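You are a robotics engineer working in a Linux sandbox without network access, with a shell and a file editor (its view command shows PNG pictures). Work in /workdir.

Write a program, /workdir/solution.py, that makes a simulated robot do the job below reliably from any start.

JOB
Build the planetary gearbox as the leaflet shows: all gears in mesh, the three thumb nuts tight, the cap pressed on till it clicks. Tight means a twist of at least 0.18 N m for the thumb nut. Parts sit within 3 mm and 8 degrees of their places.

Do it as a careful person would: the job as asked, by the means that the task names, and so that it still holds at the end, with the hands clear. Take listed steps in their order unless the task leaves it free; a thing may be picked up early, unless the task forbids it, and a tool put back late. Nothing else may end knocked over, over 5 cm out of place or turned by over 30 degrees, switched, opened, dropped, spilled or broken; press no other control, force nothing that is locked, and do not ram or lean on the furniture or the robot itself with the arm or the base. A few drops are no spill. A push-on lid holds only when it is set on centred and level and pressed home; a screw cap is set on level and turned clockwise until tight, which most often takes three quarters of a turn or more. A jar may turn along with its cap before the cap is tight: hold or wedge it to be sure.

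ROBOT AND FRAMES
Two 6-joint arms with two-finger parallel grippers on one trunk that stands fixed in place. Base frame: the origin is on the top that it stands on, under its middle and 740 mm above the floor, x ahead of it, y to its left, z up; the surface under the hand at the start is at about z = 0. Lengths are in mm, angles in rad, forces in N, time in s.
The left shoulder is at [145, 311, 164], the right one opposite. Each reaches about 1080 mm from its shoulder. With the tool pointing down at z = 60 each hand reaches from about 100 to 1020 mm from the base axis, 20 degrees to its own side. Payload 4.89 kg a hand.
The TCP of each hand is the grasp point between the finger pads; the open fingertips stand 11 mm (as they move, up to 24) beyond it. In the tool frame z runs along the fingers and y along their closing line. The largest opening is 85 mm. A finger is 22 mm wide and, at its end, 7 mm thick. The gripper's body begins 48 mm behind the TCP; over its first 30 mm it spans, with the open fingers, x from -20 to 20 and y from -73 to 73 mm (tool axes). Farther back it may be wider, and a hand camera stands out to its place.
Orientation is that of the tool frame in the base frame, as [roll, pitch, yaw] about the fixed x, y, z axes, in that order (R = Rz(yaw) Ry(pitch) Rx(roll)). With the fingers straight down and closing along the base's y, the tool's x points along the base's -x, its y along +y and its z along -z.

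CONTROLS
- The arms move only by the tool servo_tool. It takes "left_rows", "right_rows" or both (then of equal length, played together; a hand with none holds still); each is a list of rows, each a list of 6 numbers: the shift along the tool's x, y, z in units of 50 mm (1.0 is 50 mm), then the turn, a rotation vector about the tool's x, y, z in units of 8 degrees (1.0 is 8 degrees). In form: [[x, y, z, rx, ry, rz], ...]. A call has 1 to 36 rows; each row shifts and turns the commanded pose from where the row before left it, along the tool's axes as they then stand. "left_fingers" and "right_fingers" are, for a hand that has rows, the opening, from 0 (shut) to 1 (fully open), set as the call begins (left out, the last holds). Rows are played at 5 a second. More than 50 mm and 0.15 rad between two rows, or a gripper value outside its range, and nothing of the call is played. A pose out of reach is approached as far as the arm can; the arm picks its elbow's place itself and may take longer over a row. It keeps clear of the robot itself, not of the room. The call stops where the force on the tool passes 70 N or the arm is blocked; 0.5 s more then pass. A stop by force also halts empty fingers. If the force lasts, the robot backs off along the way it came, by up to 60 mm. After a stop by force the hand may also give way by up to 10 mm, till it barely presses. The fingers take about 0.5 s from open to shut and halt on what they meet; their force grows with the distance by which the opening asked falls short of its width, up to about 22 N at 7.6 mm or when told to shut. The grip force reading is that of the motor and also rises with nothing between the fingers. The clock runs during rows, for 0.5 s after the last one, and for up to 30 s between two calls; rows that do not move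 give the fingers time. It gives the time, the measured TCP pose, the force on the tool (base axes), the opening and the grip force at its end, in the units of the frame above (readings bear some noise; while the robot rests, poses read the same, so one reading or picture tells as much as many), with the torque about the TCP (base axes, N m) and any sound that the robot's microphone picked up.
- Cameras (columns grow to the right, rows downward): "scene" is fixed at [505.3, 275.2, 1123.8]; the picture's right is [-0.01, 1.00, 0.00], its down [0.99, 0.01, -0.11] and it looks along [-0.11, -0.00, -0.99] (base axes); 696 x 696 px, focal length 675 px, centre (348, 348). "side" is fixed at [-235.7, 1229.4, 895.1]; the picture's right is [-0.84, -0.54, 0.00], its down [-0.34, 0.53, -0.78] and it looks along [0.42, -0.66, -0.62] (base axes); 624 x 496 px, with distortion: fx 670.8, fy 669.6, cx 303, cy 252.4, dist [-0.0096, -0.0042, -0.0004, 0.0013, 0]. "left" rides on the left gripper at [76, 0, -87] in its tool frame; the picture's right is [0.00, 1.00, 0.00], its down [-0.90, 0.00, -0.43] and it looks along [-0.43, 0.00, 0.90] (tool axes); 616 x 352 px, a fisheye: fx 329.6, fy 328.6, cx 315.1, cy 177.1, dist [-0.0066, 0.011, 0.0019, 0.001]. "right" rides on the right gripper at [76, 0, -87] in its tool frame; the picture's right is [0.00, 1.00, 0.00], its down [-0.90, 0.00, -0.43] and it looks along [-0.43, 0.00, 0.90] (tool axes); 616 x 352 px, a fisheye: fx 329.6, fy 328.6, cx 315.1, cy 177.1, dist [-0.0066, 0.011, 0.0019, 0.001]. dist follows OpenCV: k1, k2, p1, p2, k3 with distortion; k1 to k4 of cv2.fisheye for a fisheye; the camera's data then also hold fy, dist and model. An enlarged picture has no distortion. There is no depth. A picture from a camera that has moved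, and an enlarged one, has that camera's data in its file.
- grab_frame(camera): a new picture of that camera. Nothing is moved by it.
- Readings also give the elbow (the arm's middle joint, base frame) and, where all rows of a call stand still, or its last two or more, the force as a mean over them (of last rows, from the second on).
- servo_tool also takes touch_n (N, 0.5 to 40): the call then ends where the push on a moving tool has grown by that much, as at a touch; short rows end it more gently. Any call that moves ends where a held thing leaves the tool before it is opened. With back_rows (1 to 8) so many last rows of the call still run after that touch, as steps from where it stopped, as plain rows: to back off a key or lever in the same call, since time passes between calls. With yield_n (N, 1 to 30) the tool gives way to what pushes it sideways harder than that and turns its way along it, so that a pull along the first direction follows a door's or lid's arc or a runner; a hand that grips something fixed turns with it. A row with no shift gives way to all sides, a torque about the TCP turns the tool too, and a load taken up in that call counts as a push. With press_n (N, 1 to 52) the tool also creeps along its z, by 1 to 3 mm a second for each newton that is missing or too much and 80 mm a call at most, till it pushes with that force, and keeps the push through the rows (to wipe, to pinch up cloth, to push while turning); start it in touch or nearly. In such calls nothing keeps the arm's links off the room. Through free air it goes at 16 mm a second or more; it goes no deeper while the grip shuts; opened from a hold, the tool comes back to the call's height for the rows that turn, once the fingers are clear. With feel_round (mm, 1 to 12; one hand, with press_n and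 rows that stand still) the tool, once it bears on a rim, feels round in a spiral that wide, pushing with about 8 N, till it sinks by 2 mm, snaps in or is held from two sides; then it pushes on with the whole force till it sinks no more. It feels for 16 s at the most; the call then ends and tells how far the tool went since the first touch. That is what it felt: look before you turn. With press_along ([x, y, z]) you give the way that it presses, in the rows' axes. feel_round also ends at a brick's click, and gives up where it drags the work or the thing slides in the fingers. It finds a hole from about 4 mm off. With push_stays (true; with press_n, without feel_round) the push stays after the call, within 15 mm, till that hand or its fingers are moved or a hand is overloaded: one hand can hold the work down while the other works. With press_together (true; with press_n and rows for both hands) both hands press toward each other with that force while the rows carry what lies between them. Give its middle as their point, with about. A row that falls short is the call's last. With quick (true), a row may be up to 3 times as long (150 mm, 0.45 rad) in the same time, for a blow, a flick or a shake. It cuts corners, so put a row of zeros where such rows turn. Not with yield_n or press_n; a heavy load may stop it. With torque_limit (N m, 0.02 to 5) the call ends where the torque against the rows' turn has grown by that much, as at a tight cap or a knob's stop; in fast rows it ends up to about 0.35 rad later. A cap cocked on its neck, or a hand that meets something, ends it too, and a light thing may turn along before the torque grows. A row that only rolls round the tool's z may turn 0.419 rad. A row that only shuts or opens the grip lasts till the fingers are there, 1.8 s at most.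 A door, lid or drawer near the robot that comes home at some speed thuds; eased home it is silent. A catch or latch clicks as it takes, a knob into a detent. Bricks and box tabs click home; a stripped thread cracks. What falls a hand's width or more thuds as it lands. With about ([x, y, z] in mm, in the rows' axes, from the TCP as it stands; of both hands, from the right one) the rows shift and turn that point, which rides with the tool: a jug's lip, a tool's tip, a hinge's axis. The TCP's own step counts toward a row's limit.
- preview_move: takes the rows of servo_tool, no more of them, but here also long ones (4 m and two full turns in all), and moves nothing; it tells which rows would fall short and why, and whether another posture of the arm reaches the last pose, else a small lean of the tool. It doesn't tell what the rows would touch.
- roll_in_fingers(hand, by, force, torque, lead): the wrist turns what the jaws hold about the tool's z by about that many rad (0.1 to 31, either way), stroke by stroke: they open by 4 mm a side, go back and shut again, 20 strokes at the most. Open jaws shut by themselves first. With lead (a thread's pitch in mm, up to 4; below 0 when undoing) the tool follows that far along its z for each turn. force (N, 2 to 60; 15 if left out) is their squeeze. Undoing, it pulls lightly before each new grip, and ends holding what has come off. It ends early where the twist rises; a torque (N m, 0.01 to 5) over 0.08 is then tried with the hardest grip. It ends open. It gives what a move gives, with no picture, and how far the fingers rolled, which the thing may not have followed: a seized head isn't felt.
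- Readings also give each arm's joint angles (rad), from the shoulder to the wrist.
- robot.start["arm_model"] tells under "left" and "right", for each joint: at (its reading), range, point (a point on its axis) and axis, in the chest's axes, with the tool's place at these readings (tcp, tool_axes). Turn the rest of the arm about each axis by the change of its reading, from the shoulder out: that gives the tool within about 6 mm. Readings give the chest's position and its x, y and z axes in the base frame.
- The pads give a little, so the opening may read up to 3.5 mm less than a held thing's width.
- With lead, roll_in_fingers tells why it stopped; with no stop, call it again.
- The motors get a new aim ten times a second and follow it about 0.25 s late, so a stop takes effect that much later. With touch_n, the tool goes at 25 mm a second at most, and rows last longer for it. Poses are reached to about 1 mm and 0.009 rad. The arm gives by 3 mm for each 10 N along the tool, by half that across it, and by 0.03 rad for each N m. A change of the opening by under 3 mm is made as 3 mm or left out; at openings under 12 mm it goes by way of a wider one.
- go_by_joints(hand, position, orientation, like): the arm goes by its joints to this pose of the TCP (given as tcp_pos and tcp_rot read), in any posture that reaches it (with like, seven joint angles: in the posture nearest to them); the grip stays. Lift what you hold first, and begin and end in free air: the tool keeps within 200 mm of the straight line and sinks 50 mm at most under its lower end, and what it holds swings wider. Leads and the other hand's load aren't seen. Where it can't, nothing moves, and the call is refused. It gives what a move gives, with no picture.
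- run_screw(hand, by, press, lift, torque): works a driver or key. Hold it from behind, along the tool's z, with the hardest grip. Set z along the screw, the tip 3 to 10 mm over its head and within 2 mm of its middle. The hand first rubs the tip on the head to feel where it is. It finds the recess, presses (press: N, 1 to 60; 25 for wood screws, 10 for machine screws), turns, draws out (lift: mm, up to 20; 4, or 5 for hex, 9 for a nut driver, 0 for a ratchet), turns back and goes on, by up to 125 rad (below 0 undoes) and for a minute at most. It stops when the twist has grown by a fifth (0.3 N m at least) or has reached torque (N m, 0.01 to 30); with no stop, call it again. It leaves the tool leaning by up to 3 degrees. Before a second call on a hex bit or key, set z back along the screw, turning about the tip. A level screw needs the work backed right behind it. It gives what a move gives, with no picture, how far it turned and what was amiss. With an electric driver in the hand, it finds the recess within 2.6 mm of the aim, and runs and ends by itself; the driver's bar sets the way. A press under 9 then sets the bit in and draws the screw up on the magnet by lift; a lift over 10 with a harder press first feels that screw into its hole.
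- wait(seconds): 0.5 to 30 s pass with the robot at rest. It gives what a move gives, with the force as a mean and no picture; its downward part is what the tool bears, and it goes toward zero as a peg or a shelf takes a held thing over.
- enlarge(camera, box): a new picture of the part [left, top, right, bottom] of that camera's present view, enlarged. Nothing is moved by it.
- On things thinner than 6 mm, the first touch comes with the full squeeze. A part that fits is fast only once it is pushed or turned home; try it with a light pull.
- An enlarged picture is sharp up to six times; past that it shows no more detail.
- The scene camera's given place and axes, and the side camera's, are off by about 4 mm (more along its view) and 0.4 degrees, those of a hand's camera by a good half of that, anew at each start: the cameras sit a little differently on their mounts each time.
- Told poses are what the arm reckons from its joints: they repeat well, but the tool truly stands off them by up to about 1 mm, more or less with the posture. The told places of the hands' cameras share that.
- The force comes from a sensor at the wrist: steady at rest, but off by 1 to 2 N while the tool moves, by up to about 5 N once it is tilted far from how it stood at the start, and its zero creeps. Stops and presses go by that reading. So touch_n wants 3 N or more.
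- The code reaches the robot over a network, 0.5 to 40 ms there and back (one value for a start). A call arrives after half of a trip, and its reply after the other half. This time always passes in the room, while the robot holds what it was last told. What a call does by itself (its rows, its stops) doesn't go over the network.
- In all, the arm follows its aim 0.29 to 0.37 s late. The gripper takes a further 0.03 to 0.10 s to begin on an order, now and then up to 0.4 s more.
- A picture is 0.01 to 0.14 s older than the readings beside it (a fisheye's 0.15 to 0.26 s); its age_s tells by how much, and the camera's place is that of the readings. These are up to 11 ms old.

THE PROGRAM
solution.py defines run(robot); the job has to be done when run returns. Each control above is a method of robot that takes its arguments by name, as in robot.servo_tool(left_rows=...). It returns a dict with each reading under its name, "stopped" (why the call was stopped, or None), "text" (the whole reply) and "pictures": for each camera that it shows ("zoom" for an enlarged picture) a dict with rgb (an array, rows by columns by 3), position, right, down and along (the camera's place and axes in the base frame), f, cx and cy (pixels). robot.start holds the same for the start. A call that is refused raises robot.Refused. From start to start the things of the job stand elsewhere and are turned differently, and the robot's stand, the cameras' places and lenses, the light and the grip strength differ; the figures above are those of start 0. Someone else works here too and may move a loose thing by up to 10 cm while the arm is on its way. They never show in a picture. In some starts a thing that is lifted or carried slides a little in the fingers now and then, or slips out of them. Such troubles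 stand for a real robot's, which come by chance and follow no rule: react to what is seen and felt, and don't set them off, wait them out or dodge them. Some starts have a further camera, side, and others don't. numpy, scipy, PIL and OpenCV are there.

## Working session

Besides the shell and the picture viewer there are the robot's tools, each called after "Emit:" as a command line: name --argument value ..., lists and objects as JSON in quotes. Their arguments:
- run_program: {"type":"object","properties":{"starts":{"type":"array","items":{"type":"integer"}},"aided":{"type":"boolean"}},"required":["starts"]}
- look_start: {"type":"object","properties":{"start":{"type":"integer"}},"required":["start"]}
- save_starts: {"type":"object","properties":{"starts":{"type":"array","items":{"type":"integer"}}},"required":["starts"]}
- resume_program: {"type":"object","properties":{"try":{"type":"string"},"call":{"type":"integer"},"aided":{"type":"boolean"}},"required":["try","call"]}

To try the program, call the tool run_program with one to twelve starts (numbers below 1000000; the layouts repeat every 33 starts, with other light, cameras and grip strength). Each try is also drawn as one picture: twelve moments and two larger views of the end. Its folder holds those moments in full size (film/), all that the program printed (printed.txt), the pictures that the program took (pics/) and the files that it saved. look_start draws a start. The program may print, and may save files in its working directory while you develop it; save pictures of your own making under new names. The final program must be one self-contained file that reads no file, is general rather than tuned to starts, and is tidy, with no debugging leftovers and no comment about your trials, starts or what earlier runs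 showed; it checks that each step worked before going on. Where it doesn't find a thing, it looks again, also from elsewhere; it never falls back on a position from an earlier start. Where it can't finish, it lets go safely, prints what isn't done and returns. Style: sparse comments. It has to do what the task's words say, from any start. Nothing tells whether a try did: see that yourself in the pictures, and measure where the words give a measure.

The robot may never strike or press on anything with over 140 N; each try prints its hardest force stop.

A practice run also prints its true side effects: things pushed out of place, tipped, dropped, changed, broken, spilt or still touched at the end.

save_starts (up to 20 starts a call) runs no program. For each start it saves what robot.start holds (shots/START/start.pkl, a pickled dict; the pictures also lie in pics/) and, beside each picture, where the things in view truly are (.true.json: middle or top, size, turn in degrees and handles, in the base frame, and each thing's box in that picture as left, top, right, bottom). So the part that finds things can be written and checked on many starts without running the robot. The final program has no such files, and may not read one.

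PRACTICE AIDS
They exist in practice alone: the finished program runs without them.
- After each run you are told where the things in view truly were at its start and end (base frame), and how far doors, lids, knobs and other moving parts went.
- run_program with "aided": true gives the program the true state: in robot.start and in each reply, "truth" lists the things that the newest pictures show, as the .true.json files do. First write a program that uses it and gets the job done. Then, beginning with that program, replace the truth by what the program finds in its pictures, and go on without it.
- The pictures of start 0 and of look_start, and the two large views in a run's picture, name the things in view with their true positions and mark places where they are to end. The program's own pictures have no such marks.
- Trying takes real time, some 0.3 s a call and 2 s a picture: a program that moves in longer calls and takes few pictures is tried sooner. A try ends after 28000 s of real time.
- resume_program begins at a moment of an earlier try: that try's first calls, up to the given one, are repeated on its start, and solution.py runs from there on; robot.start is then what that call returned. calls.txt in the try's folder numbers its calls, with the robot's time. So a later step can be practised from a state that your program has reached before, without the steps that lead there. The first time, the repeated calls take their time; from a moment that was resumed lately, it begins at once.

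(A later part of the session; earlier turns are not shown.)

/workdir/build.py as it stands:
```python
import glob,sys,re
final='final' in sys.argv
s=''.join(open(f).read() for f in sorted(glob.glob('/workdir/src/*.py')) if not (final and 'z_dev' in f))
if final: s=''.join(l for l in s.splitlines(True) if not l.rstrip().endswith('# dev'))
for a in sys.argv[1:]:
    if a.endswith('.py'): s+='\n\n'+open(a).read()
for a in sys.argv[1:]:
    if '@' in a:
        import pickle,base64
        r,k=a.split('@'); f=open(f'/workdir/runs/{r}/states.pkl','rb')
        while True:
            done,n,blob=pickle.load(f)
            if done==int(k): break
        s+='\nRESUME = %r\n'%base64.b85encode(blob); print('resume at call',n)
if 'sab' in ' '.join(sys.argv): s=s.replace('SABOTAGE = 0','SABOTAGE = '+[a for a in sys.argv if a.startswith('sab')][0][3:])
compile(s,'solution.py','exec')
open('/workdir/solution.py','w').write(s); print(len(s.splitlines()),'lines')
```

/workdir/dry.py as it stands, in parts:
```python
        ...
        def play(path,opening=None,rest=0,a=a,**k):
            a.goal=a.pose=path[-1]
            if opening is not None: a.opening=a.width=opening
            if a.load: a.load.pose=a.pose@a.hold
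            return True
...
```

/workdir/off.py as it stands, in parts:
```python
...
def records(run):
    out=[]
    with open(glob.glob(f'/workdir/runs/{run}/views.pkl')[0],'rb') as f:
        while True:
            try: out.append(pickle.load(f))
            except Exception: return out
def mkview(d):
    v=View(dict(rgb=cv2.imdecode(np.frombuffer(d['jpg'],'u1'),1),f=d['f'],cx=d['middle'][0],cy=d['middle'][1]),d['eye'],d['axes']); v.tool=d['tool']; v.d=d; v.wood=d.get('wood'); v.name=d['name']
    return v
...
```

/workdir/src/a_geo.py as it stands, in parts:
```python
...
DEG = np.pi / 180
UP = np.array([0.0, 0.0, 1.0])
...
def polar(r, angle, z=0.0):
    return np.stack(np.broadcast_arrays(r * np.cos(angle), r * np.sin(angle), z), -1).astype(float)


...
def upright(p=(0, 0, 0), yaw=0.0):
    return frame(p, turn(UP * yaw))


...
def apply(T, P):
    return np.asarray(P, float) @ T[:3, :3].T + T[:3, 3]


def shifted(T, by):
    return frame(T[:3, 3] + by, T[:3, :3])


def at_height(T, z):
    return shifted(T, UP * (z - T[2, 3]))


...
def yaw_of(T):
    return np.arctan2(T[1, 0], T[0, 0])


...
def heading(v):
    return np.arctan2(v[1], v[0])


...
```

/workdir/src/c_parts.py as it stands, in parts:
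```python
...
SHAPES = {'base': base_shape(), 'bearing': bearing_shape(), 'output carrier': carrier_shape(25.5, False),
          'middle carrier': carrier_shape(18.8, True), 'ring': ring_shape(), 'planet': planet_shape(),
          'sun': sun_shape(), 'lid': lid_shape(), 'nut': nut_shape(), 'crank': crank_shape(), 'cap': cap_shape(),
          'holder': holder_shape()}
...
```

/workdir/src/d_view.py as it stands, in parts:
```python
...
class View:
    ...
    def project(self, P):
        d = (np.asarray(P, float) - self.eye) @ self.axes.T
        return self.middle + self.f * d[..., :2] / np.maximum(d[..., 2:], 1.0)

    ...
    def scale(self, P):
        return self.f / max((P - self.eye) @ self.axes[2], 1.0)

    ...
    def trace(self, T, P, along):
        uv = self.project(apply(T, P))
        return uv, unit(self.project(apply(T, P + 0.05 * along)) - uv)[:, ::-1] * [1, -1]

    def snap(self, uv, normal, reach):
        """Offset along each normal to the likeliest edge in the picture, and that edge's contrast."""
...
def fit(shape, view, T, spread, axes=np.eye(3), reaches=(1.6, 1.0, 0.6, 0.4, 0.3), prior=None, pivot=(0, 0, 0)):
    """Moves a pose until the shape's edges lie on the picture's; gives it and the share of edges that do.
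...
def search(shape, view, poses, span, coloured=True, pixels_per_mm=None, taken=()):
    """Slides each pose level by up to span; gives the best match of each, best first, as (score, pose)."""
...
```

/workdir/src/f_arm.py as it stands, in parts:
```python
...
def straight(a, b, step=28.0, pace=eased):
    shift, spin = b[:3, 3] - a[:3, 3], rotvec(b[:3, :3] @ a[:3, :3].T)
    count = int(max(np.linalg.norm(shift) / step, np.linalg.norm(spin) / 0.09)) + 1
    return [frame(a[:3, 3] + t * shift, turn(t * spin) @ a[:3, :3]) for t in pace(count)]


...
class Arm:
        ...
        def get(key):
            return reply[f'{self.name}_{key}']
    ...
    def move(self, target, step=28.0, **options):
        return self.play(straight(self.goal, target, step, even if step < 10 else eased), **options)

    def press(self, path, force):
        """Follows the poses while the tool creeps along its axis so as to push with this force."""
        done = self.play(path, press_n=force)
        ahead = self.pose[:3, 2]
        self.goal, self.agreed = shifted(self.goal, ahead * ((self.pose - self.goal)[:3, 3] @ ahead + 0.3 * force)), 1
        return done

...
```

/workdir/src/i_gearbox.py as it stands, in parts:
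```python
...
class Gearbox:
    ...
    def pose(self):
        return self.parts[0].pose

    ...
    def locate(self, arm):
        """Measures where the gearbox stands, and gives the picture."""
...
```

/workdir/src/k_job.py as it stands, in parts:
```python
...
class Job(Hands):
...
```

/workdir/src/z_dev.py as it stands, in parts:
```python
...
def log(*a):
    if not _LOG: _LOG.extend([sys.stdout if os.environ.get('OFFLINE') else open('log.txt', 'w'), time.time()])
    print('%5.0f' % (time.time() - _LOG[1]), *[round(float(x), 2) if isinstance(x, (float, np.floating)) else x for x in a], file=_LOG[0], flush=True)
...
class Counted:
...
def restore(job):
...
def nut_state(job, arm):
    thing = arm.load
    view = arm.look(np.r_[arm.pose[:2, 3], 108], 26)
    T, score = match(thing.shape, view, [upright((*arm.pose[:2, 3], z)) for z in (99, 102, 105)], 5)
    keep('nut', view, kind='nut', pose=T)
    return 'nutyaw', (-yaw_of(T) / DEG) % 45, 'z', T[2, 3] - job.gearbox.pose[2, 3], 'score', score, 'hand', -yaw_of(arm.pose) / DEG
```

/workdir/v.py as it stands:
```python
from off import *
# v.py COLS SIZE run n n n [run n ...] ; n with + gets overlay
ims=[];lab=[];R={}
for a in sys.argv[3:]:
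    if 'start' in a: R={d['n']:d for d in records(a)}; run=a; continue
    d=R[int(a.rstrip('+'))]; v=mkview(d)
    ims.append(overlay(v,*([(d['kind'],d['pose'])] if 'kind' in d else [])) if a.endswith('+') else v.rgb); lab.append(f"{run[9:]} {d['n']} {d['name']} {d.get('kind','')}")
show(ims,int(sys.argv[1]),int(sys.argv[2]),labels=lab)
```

```bash
cd /workdir; grep -E " P |gearbox" runs/022_start33/log.txt | cut -c1-260
```

```text
    2 P start nutyaw 28.8 z 99.1 score 0.87 hand 114.08
   22 P grip 0.08 stopped in row 19 (l [-0.02 -0.06 -0.07] ['left_grip_force: 19.8'] 25.6 turned 25.38
   27 P    nutyaw 8.99 z 99.25 score 0.89 hand 113.9
   32 P grip 0.11 stopped in row 6 (le [-0.03  0.   -0.06] ['left_grip_force: 19.9'] 25.2 turned 2.06
   36 P    nutyaw 11.32 z 99.15 score 0.89 hand 114.02
   45 P grip 0.14 stopped in row 5 (le [ 0.06  0.05 -0.09] ['left_grip_force: 19.5'] 25.2 turned 2.29
   49 P    nutyaw 13.38 z 99.22 score 0.88 hand 113.9
   70 P grip 0.17 stopped in row 14 (l [-0.01 -0.14 -0.12] ['left_grip_force: 20.0'] 25.2 turned 17.47
   75 P    nutyaw 26.99 z 99.11 score 0.88 hand 114.02
   83 P grip 0.19 stopped in row 5 (le [ 0.05 -0.1  -0.13] ['left_grip_force: 19.2'] 25.6 turned 1.78
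   88 P    nutyaw 26.87 z 99.22 score 0.88 hand 113.79
  117 P grip 0.21 stopped in row 17 (l [ 0.04 -0.07 -0.1 ] ['left_grip_force: 19.6'] 25.2 turned 22.98
  122 P    nutyaw 30.89 z 99.15 score 0.87 hand 113.67
  156 P grip 0.23  [-0.08 -0.14  0.15] ['left_grip_force: 19.8'] 25.6 turned 33.75
  163 P    nutyaw 35.24 z 99.16 score 0.89 hand 113.9
  211 P grip 0.25  [ 0.   -0.07  0.16] ['left_grip_force: 20.2'] 25.6 turned 33.98
  219 P    nutyaw 38.89 z 99.12 score 0.89 hand 113.79
  251 P grip 0.28  [ 0.01 -0.08  0.15] ['left_grip_force: 19.8'] 25.6 turned 33.98
  258 P    nutyaw 41.07 z 99.21 score 0.88 hand 114.19
  272 P pressed [-3.5 -0.4 24.3] [0.08 0.23 0.16] [ 0.8  -0.6   0.75] 18.1
  289 P top 17 25 0.21 stopped in row 11 (left hand): the torque grew by the amount asked; the commande [ 0.2 -1.3  2.2] [-0.01 -0.13  0.02] 15.3 turned 13.35
  294 P    nutyaw 44.69 z 99.18 score 0.87 hand 114.42
  309 P pressed [-5.7 -0.1 40.3] [ 0.16  0.58 -0.03] [ 1.2  -0.4   0.55] 18.3
  318 P top 17 40 0.25 stopped in row 7 (left hand): the torque grew by the amount asked; the commanded [ 1.4 -1.7  3.9] [-0.03 -0.2   0.01] 16.0 turned 2.46
  323 P    nutyaw 0.92 z 99.23 score 0.86 hand 114.02
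  335 P pressed [-7.  -3.8 38. ] [0.08 0.46 0.08] [ 1.2  -0.5   0.55] 18.1
  343 P top 17 40 0.3 stopped in row 7 (left hand): the torque grew by the amount asked; the commanded [-0.1 -0.8  1.8] [ 0.01 -0.08  0.02] 16.8 turned 2.06
  348 P    nutyaw 2.36 z 99.3 score 0.87 hand 114.08
  362 P pressed [-7.5 -4.1 50.6] [0.11 0.69 0.05] [ 1.3  -0.5   0.65] 18.8
  372 P top 17 50 0.35 stopped in row 8 (left hand): the torque grew by the amount asked; the commanded [-0.6 -1.3  2.7] [-0.02 -0.08  0.  ] 16.0 turned 2.86
  382 P    nutyaw 5.57 z 99.03 score 0.86 hand 114.31
  399 P pressed [-8.2  0.9 51.2] [ 0.13  0.71 -0.17] [ 1.3  -0.3   0.65] 18.8
  422 P top 17 50 0.45 stopped in row 14 (left hand): the torque grew by the amount asked; the commande [-0.2 -1.8  2.7] [-0.01 -0.05 -0.01] 16.0 turned 16.79
  429 P    nutyaw 12.04 z 99.12 score 0.87 hand 114.02
  433 gearbox 16 0.72 [301.35 278.23  -0.06] -93.39 moved [-1.6  0.5 -0.2]
```

```bash
cd /workdir && cat > probe.py <<'EOF'
def probe(robot):
    import types
    robot = Counted(robot); job = Job(robot); restore(job)
    arm = job.arms[0]; arm.goal = arm.pose
    def state():
        arm.load = types.SimpleNamespace(shape=SHAPES['nut'])
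        s = nut_state(job, arm); arm.load = None
        return s
    def rest(n=4):
        out = []
        for k in range(n):
            out.append(robot.wait(seconds=0.5)['left_ft_torque'][2])
        return out
    start = arm.goal @ upright(yaw=-0.6)
    arm.play(straight(arm.goal, start), 33)
    log('P start', *state())
    arm.play([start] * 4, 0)
    log('P shut', arm.torque, rest())
    for k in range(8):
        arm.play([arm.goal @ upright(yaw=0.16)])
        log('P grip', arm.torque, rest(), *state())
    arm.play([arm.goal] * 3, 33)
    arm.move(shifted(start, 25 * UP), 6)
    top = at_height(start, job.gearbox.pose[2, 3] + 99 + 17 + 23.9)
    arm.move(shifted(top, 30 * UP), rest=2)
    job.gearbox.locate(arm)
    arm.move(shifted(top, 5 * UP), 6, opening=19, rest=3)
    arm.move(shifted(top, -3 * UP), 1.5, touch_n=5)
    arm.press([arm.goal] * 4, 50)
    log('P pressed', arm.force, arm.torque, arm.pose[:3, 3] - top[:3, 3], arm.width)
    for k in range(7):
        here = arm.goal
        arm.play([here] * 3 + [here @ upright(yaw=0.16)], press_n=50)
        log('P top', arm.force, arm.torque, arm.width, rest(3), *state())
    arm.goal, arm.agreed = arm.pose, 1
    arm.move(shifted(arm.goal, 45 * UP), 6, rest=2)
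    arm.move(shifted(top, 30 * UP), opening=33, rest=2)
    job.gearbox.locate(arm)
EOF
python3 build.py probe.py 021_start33@14
```

```text
resume at call 420
2006 lines
```

Emit:
resume_program --try "021_start33" --call 453

```text
start 33: the program ran to its end; ended at 971 s after 100 calls; force stops 0; side effects: none; picture: runs/023_start33/film.png
truly, at the start (base frame, mm): gearbox base middle [307.0, 279.0, 54.0], turned -91.0 degrees; ring gear middle [224.0, 482.0, 12.0], turned -71.0 degrees; ring gear middle [160.0, 670.0, 12.0], turned 177.0 degrees; output carrier middle [455.0, 352.0, 24.0], turned -24.0 degrees; middle carrier middle [638.0, 72.0, 20.0], turned 86.0 degrees; planet gear middle [470.0, -8.0, 9.0], turned 37.0 degrees; planet gear middle [192.0, 209.0, 9.0], turned 7.0 degrees; planet gear middle [177.0, 295.0, 9.0], turned 50.0 degrees; planet gear middle [485.0, 160.0, 9.0], turned -180.0 degrees; planet gear middle [496.0, 93.0, 9.0], turned 148.0 degrees; planet gear middle [478.0, 252.0, 9.0], turned -109.0 degrees; sun gear middle [138.0, -66.0, 28.0], turned 55.0 degrees; gearbox lid middle [392.0, 495.0, 8.0], turned 171.0 degrees; ball bearing middle [356.0, 609.0, 4.0], turned -177.0 degrees; ball bearing middle [439.0, 605.0, 4.0], turned 7.0 degrees; gearbox crank middle [99.0, 161.0, 16.0], turned -12.0 degrees
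truly, at the end (base frame, mm): gearbox base middle [309.0, 279.0, 54.0], turned -91.0 degrees; ring gear middle [301.0, 273.0, 83.0], turned 149.0 degrees; ring gear middle [311.0, 279.0, 59.0], turned -91.0 degrees; output carrier middle [308.0, 272.0, 45.0], turned 28.0 degrees; middle carrier middle [309.0, 273.0, 72.0], turned 29.0 degrees; planet gear middle [320.0, 305.0, 85.0], turned -106.0 degrees; planet gear middle [275.0, 280.0, 85.0], turned 162.0 degrees; planet gear middle [320.0, 253.0, 85.0], turned 131.0 degrees; planet gear middle [319.0, 253.0, 61.0], turned 103.0 degrees; planet gear middle [320.0, 305.0, 61.0], turned 15.0 degrees; planet gear middle [275.0, 280.0, 61.0], turned 13.0 degrees; sun gear middle [305.0, 279.0, 104.0], turned 152.0 degrees; gearbox lid middle [302.0, 285.0, 102.0], turned 29.0 degrees; ball bearing middle [305.0, 279.0, 109.0], turned -53.0 degrees; gearbox crank middle [99.0, 161.0, 16.0], turned -12.0 degrees; thumb nut middle [550.0, -65.0, 9.0], turned 40.0 degrees
```

```bash
cd /workdir; grep -E " P |gearbox" runs/023_start33/log.txt | cut -c1-260
```

```text
    2 P start nutyaw 28.86 z 99.25 score 0.87 hand 114.08
   32 P shut [ 0.02 -0.22  0.04] [0.04, 0.05, 0.01, 0.0]
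   56 P grip [ 0.03 -0.07  0.06] [0.04, 0.05, 0.06, 0.03] nutyaw 38.32 z 99.09 score 0.88 hand 123.3
   81 P grip [ 0.09 -0.09  0.05] [0.05, -0.01, 0.04, 0.0] nutyaw 2.57 z 99.13 score 0.88 hand 132.3
  105 P grip [-0.01 -0.09  0.11] [0.0, 0.03, 0.0, 0.03] nutyaw 11.71 z 99.16 score 0.85 hand 141.41
  131 P grip [ 0.06 -0.07  0.16] [0.02, -0.02, -0.01, 0.01] nutyaw 20.89 z 99.07 score 0.83 hand 150.4
  159 P grip [ 0.   -0.04  0.16] [-0.04, -0.05, 0.04, -0.01] nutyaw 29.0 z 99.05 score 0.83 hand 159.68
  189 P grip [ 0.02 -0.05  0.16] [0.04, 0.0, -0.02, -0.01] nutyaw 31.4 z 99.2 score 0.86 hand 168.91
  218 P grip [ 0.04 -0.05  0.12] [0.02, 0.05, 0.02, -0.04] nutyaw 32.24 z 99.07 score 0.87 hand 178.19
  245 P grip [-0.01 -0.11  0.18] [-0.01, 0.09, 0.02, 0.03] nutyaw 35.7 z 99.21 score 0.81 hand -172.69
  255 gearbox 10 0.73 [303.28 277.53   0.41] -90.88 moved [ 0.34 -0.2   0.27]
  270 P pressed [-8.2  0.1 48.3] [0.25 0.51 0.05] [ 1.5  -0.7  -0.15] 21.1
  293 P top [-9.1 -1.5 48.5] [0.25 0.56 0.27] 21.1 [0.22, 0.01, -0.02] nutyaw 41.02 z 98.93 score 0.85 hand 122.67
  319 P top [-10.3  -4.5  51.5] [0.25 0.56 0.4 ] 21.1 [0.15, 0.05, -0.09] nutyaw 1.67 z 98.88 score 0.84 hand 132.07
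  344 P top [-10.2  -3.8  49.6] [0.08 0.32 0.34] 20.4 [-0.02, 0.09, 0.16] nutyaw 5.39 z 99.02 score 0.87 hand 141.0
  374 P top [-11.3  -2.1  51.9] [0.34 0.38 0.23] 21.1 [0.03, 0.19, 0.02] nutyaw 8.15 z 99.0 score 0.83 hand 150.52
  398 P top [-10.8  -1.   50.4] [0.12 0.25 0.31] 21.6 [0.2, 0.11, -0.11] nutyaw 11.02 z 98.82 score 0.81 hand 159.22
  429 P top [-10.3  -1.1  47.7] [0.03 0.23 0.36] 22.4 [0.31, -0.03, 0.06] nutyaw 12.71 z 98.97 score 0.78 hand 168.62
  466 P top [-8.  -5.3 48.6] [-0.37  0.19 -0.01] 22.4 [0.0, -0.17, -0.16] nutyaw 12.82 z 99.18 score 0.6 hand 178.48
  483 gearbox 18 0.71 [304.74 278.09   0.36] -90.91 moved [ 1.46  0.56 -0.05]
```

```bash
cd /workdir
cat > t_s.py <<'EOF'
import re,glob,collections,numpy as np
np.set_printoptions(precision=2,suppress=True,linewidth=200)
Z=collections.defaultdict(list); I=collections.defaultdict(list)
for f in glob.glob('runs/019_*/log.txt')+glob.glob('runs/021_*/log.txt'):
    if 'start52' in f or 'start19' in f: continue
    prev=None
    for l in open(f):
        m=re.search(r'locate (\d+) ([a-z ]+) ([\d.]+) ([\d.]+) moved.*free z (\S+) tilt (\S+) \[(.*?)\]',l)
        if m:
            near= prev==int(m.group(1))-1; prev=int(m.group(1))
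            if float(m.group(4))>0.55: Z[m.group(2),near].append((float(m.group(5)),float(m.group(6)),float(m.group(7).split()[2])))
        m=re.search(r'inspect \d+ ([a-z ]+) ([\d.]+) \[(.*?)\] (\S+) level (\S+) \[(.*?)\]',l)
        if m:
            d=np.array(m.group(3).split(),float); e=np.array(m.group(6).split(),float)
            lev=float(m.group(5))>float(m.group(2))-0.04 and np.hypot(*e[:2])<1
            I[m.group(1)].append((lev,np.hypot(*d[:2]),d[2],float(m.group(4))))
for k in sorted(Z): a=np.array(Z[k]); print(k,len(a),'z',np.percentile(a[:,0],[5,50,95]),'tilt',np.percentile(a[:,1],[50,95]),'flat z',np.median(a[:,2]))
for k in I:
    a=np.array(I[k]); b=a[a[:,0]==0]; print(k,len(a),'not level',len(b),b[:,1:].max(0) if len(b) else '',b[:,2].min() if len(b) else '')
EOF
python3 t_s.py; cat src/d_view.py
```

```text
('bearing', False) 63 z [-5.25 -3.08 -0.25] tilt [1.51 3.31] flat z -0.87
('bearing', True) 61 z [-3.38 -1.8  -0.34] tilt [0.97 2.82] flat z -0.73
('cap', False) 22 z [-1.27 -0.54  0.17] tilt [0.56 0.73] flat z -0.31
('cap', True) 22 z [-0.99 -0.52 -0.02] tilt [0.6  0.82] flat z -0.27
('crank', False) 28 z [-0.81 -0.23  0.34] tilt [0.18 0.58] flat z -0.045
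('crank', True) 28 z [-0.65  0.01  0.48] tilt [0.17 0.62] flat z -0.005
('lid', False) 23 z [-0.53 -0.14  0.41] tilt [0.16 0.38] flat z -0.06
('lid', True) 23 z [-0.52 -0.1   0.46] tilt [0.17 0.36] flat z -0.04
('middle carrier', False) 23 z [-0.4   0.15  0.8 ] tilt [0.12 0.16] flat z 0.16
('middle carrier', True) 22 z [-0.13  0.17  0.88] tilt [0.11 0.19] flat z 0.165
('nut', False) 72 z [-0.71 -0.18  0.41] tilt [0.15 0.34] flat z -0.12
('nut', True) 70 z [-0.52  0.04  0.62] tilt [0.13 0.42] flat z 0.05
('output carrier', False) 22 z [-0.06  0.47  6.15] tilt [0.15 0.43] flat z 0.44
('output carrier', True) 22 z [-0.24  0.57  5.91] tilt [0.14 0.46] flat z 0.53
('planet', False) 145 z [-0.66 -0.06  0.58] tilt [0.16 0.42] flat z -0.02
('planet', True) 141 z [-0.4   0.07  0.68] tilt [0.26 0.46] flat z 0.06
('ring', False) 48 z [-0.65 -0.27  0.31] tilt [0.13 0.26] flat z -0.20500000000000002
('ring', True) 48 z [-0.63 -0.09  0.4 ] tilt [0.14 0.26] flat z -0.1
('sun', False) 23 z [-0.92  0.54  1.  ] tilt [0.11 0.21] flat z 0.1
('sun', True) 23 z [-0.75  0.34  1.02] tilt [0.09 0.26] flat z 0.1
bearing 88 not level 2 [ 0.63  1.58 11.09] 0.08
output carrier 22 not level 0  
ring 44 not level 0  
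planet 132 not level 6 [ 1.06 -0.16  1.18] -2.94
middle carrier 22 not level 2 [ 1.1  -0.02  0.13] -0.03
sun 22 not level 5 [1.39 0.21 0.89] -1.82
lid 22 not level 0  
nut 119 not level 16 [38.73 10.12  8.73] -0.25
crank 23 not level 21 [1.48 4.2  5.75] 0.85
cap 44 not level 8 [1.07 2.15 2.78] 1.23

# ---------------------------------------------------------------- pictures and pose fitting

OPPONENT = np.array([[0.45, 0.45, 0.45], [0.9, -0.9, 0.0], [0.5, 0.5, -1.0]], 'f4')


class View:
    """A pinhole picture with its camera's place and axes (rows: right, down, along)."""

    def __init__(self, picture, eye=None, axes=None):
        self.rgb = np.ascontiguousarray(picture['rgb'])
        self.eye = np.asarray(picture['position'] if eye is None else eye, float)
        self.axes = unit([picture[k] for k in ('right', 'down', 'along')]) if axes is None else axes
        self.f = picture['f']
        self.middle = np.array([picture['cx'], picture['cy']], float)
        self.screens, self.others, self.tool, self.wood = [], [], None, None

    def past(self, things, *meant):
        """From now on, the things other than those meant may hide what is looked for."""
        self.others = [thing for thing in things if thing not in meant and self.covers(thing.cloud, -20).any()]
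        return self

    def smooth(self):
        return cv2.GaussianBlur(cv2.transform(self.rgb.astype('f4'), OPPONENT), (0, 0), 0.9)

    def grain(self):
        return grain_of(cv2.GaussianBlur(self.smooth, (0, 0), 0.8))

    def hues(self):
        r, g, b = np.moveaxis(np.log(cv2.GaussianBlur(self.rgb.astype('f4'), (0, 0), 0.8) + 8), 2, 0)
        return np.dstack([r - g, g - b, g])

    def wood_hue(self):
        spots = np.mgrid[100:560:10, -600:600:10, 0:1].reshape(3, -1).T
        hues = sample(self.hues, self.project(spots[self.shows(spots)])[None])[0]
        return np.median(hues[hues[:, 1] >= np.percentile(hues[:, 1], 85) - 0.22], 0)

    def colours(self):
        """Masks of the colours, judged against the wood of the bench."""
        u, v, light = np.moveaxis(self.hues - self.wood, 2, 0)
        masks = {'yellow': (v > 0.4) & (u < 0.15) & (u > -0.35), 'orange': (v > 0.3) & (u > 0.22) & (v > 0.7 * u),
                 'green': (u < -0.45) & (v > -0.25), 'blue': (v < -0.62) & (u < 0),
                 'red': (u - 0.55 * v > 0.2) & (v < 0.7 * u)}
        plain = ~np.logical_or.reduce(list(masks.values()))
        dull = plain & ((v < -0.2) | (light < -0.8))
        grey = (dull | plain & (v + 0.25 * light < -0.24)) & (light < -0.15)
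        return {**masks, 'dull': dull, 'grey': grey, 'white': dull & (light > -0.3), 'wood': plain & ~dull}

    def share(self, colour, P):
        """How many of the points in view have this colour."""
        P = P[self.shows(P)]
        return float(self.mask_at(self.colours[colour], P).mean()) if len(P) else 0.0

    def mask_at(self, mask, P):
        u, v = np.moveaxis(self.project(P).clip(0, np.array(mask.shape[::-1]) - 1).astype(int), -1, 0)
        return mask[v, u]

    def project(self, P):
        d = (np.asarray(P, float) - self.eye) @ self.axes.T
        return self.middle + self.f * d[..., :2] / np.maximum(d[..., 2:], 1.0)

    def on_plane(self, uv, z):
        d = (np.asarray(uv, float) - self.middle) / self.f @ self.axes[:2] + self.axes[2]
        return self.eye + d * (z - self.eye[2]) / d[..., 2:]

    def scale(self, P):
        return self.f / max((P - self.eye) @ self.axes[2], 1.0)

    def covers(self, P, border=4):
        uv = self.project(P)
        return ((uv > border) & (uv < np.array(self.rgb.shape[1::-1]) - border)).all(-1)

    def shows(self, P):
        seen = self.covers(P)
        for screen in self.screens + [thing.hides for thing in self.others]:
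            seen[seen] = ~screen(P[seen], self.eye)
        return seen

    def edges(self, shape, T):
        P, along = shape.edges(apply(inverse(T), self.eye))
        seen = self.shows(apply(T, P))
        return P[seen], along[seen]

    def trace(self, T, P, along):
        uv = self.project(apply(T, P))
        return uv, unit(self.project(apply(T, P + 0.05 * along)) - uv)[:, ::-1] * [1, -1]

    def snap(self, uv, normal, reach):
        """Offset along each normal to the likeliest edge in the picture, and that edge's contrast."""
        steps = np.arange(-np.ceil(reach) - 1.5, np.ceil(reach) + 1.6, 0.5)
        line = uv[:, None] + steps[:, None] * normal[:, None]
        beside = (normal[:, ::-1] * [1, -1])[:, None]
        colour = sum(sample(self.smooth, line + k * beside) for k in (-1.5, 0, 1.5)) / 3
        slope = np.linalg.norm(colour[:, 2:] - colour[:, :-2], axis=2)
        a, b, c, steps = slope[:, :-2], slope[:, 1:-1], slope[:, 2:], steps[2:-2]
        merit = np.where((b > a) & (b >= c), np.sqrt(b) * np.exp(-0.7 * (steps / reach) ** 2), 0)
        pick = np.arange(len(uv)), merit.argmax(1)
        a, b, c = a[pick], b[pick], c[pick]
        offset = steps[pick[1]] + np.clip(0.25 * (a - c) / (a - 2 * b + c - 1e-6), -0.5, 0.5)
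        return offset, np.where(merit[pick] > 0, b, 0)


def sample(image, uv):
    uv = (uv - 0.5).astype('f4')
    return cv2.remap(image, uv[..., 0], uv[..., 1], cv2.INTER_LINEAR, borderMode=cv2.BORDER_REPLICATE)


def fit(shape, view, T, spread, axes=np.eye(3), reaches=(1.6, 1.0, 0.6, 0.4, 0.3), prior=None, pivot=(0, 0, 0)):
    """Moves a pose until the shape's edges lie on the picture's; gives it and the share of edges that do.

    spread tells how far the pose may be from prior: mm along the axes, then degrees about them.
    """
    prior = T if prior is None else prior
    spread = np.asarray(spread, float) * [1, 1, 1, DEG, DEG, DEG]
    for step, reach in enumerate(reaches):
        if step in (0, len(reaches) - 2):
            P, along = view.edges(shape, T)
        if len(P) < 12:
            return T, 0.0
        centre = apply(T, pivot)
        scale = view.scale(centre)
        pixels = max(reach * scale, 1.2 + 2.5 * reach)
        uv, normal = view.trace(T, P, along)
        offset, contrast = view.snap(uv, normal, pixels)
        strength = contrast ** 2 / (contrast ** 2 + 6)
        weight = strength / (1 + (2.5 * offset / pixels) ** 2) * 60 / len(P) / max(0.1 * scale, 0.5) ** 2
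        world = apply(T, P)
        slant = ((uv - view.middle) * normal).sum(1, keepdims=True) / view.f
        pull = (normal @ view.axes[:2] - slant * view.axes[2]) * view.f / ((world - view.eye) @ view.axes[2:].T)
        J = np.hstack([pull @ axes, np.cross(world - centre, pull) @ axes]) * spread
        away = np.r_[(centre - apply(prior, pivot)) @ axes, rotvec(T[:3, :3] @ prior[:3, :3].T) @ axes]
        away = np.divide(away, spread, out=np.zeros(6), where=spread > 0)
        change = spread * np.linalg.solve(J.T @ (J * weight[:, None]) + np.eye(6), J.T @ (weight * offset) - away)
        T = shifted(turned_about(T, centre, axes @ change[3:]), axes @ change[:3])
    return T, agreement(view, *view.trace(T, P, along), max(0.3 * scale, 1.0))


def agreement(view, uv, normal, slack):
    """From 0 for chance to 1 where a clear edge runs the right way through every point."""
    spots = uv[:, None] + np.linspace(-slack, slack, 3)[:, None] * normal[:, None]
    return float((sample(view.grain, spots).mean(1) * doubled(normal)).sum(1).mean())


def doubled(normal):
    return np.stack([normal[:, 0] ** 2 - normal[:, 1] ** 2, 2 * normal[:, 0] * normal[:, 1]], 1)


def grain_of(image):
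    """The direction of the edges at each pixel, as a vector of twice the angle that fades with contrast."""
    gx, gy = (cv2.Sobel(image, cv2.CV_32F, *d, scale=1 / 4) for d in ((1, 0), (0, 1)))
    xx, yy, xy = (gx * gx).sum(2), (gy * gy).sum(2), (gx * gy).sum(2)
    return np.dstack([xx - yy, 2 * xy]) / (xx + yy + 1.5 * np.median(xx + yy) + 2)[..., None]


def search(shape, view, poses, span, coloured=True, pixels_per_mm=None, taken=()):
    """Slides each pose level by up to span; gives the best match of each, best first, as (score, pose)."""
    scale = view.scale(poses[0][:3, 3])
    shrink = min(1.0, (pixels_per_mm or 6.5 / np.sqrt(shape.radius)) / scale)

    def small(image):
        return cv2.resize(image.astype('f4'), None, fx=shrink, fy=shrink, interpolation=cv2.INTER_AREA)
    marks = shape.marks if coloured else []
    layers = np.dstack([grain_of(small(view.smooth)), *(small(view.colours[colour]) for colour, _ in marks)])
    slide, half = int(span * scale * shrink) + 1, int(np.hypot(shape.radius, shape.height) * scale * shrink * 1.2)
    layers, found = cv2.GaussianBlur(layers, (0, 0), 0.6), []
    for T in poses:
        P, along = view.edges(shape, T)
        centre = apply(T, UP * shape.height / 2)
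        corner = np.floor(view.project(centre) * shrink).astype(int) - half
        template = np.zeros((2 * half + 1, 2 * half + 1, layers.shape[2]), 'f4')

        def stamp(uv, layer, values):
            u, v = (np.floor(uv * shrink).astype(int) - corner).clip(0, 2 * half).T
            np.add.at(template[..., layer], (v, u), values)
        uv, normal = view.trace(T, P, along)
        stamp(uv, slice(2), doubled(normal) / max(len(P), 20))
        for k, (_, spots) in enumerate(marks):
            stamp(view.project(apply(T, spots)), 2 + k, 0.3 / len(spots) / len(marks))
        window = cv2.warpAffine(layers, np.c_[np.eye(2), slide - corner], (2 * (half + slide) + 1,) * 2)
        response = cv2.matchTemplate(window, template, cv2.TM_CCORR)
        for point in taken:
            spot = (view.project(point) - view.project(centre)) * shrink + slide
            cv2.circle(response, np.rint(spot).astype(int), 4, -1, cv2.FILLED)
        _, score, _, at = cv2.minMaxLoc(response)
        moved = view.on_plane(view.project(centre) + (np.array(at) - slide) / shrink, centre[2])
        found.append((score, shifted(T, moved - centre)))
    return sorted(found, key=lambda result: -result[0])


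def nearby_turns(shape, most):
    """Turns of a part about its axis, close enough together for a search."""
    count = int(min(most, np.pi / (shape.fold or 99)) * 3 * np.sqrt(shape.radius) + 0.5)
    return [upright(yaw=k / 3 / np.sqrt(shape.radius)) for k in range(-count, count + 1)]


def match(shape, view, poses, span):
    """The pose near one of those given that fits best, and its score."""
    spin = 4 * bool(shape.fold or tilt_of(poses[0]) > 0.3)
    found = search(shape, view, [T @ turned for T in poses for turned in nearby_turns(shape, 0.4)], span)
    return max((fit(shape, view, T, (3, 3, 5, 3, 3, spin), reaches=(2, 1.6, 1, 0.6, 0.4, 0.3)) for _, T in found[:4]),
               key=lambda result: result[1])
```

```bash
cd /workdir && cat > t_b.py <<'EOF'
from off import *
rows=[]
for r in sorted(glob.glob('runs/021_*')):
    ds=[d for d in records(r[5:]) if d['name']=='locate' and d.get('kind')=='bearing' and abs(d['pose'][2,3])<2]
    for d in ds[1:4:2]:
        v=mkview(d); T=at_height(d['pose'],0); T,_=fit(SHAPES['bearing'],v,T,(2,2,0,0,0,0)); sc=v.scale(T[:3,3]); row=[]
        for rad,z in ((14,0.3),(14,7.8),(11.7,8),(8.2,8),(6.1,7.8)):
            a=np.arange(72)*5*DEG; P=polar(rad,a,z); al=polar(1,a+np.pi/2)
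            near=np.cos(a+yaw_of(T)-heading(v.eye-T[:3,3]))
            uv,n=v.trace(T,P,al); sign=np.sign(((uv-v.project(apply(T,UP*z)))*n).sum(1))
            o,c=v.snap(uv,n,0.7*sc); o=o*sign/sc
            row+= [np.median(o[near>0.5]),np.median(o[abs(near)<0.5]),np.median(o[near<-0.5])] if z>1 else [np.median(o[near>0.5])]
        rows.append(row)
print(np.median(rows,0)); print(np.std(rows,0))
EOF
OFFLINE=1 python3 t_b.py; python3 v.py 3 500 021_start52 65+ 74+ 78+
```

```text
[-0.25 -0.07 -0.09 -0.15 -0.09 -0.01  0.1   0.15  0.03 -0.16  0.19 -0.08 -0.09]
[0.11 0.08 0.13 0.09 0.06 0.05 0.07 0.17 0.11 0.09 0.1  0.19 0.13]
```

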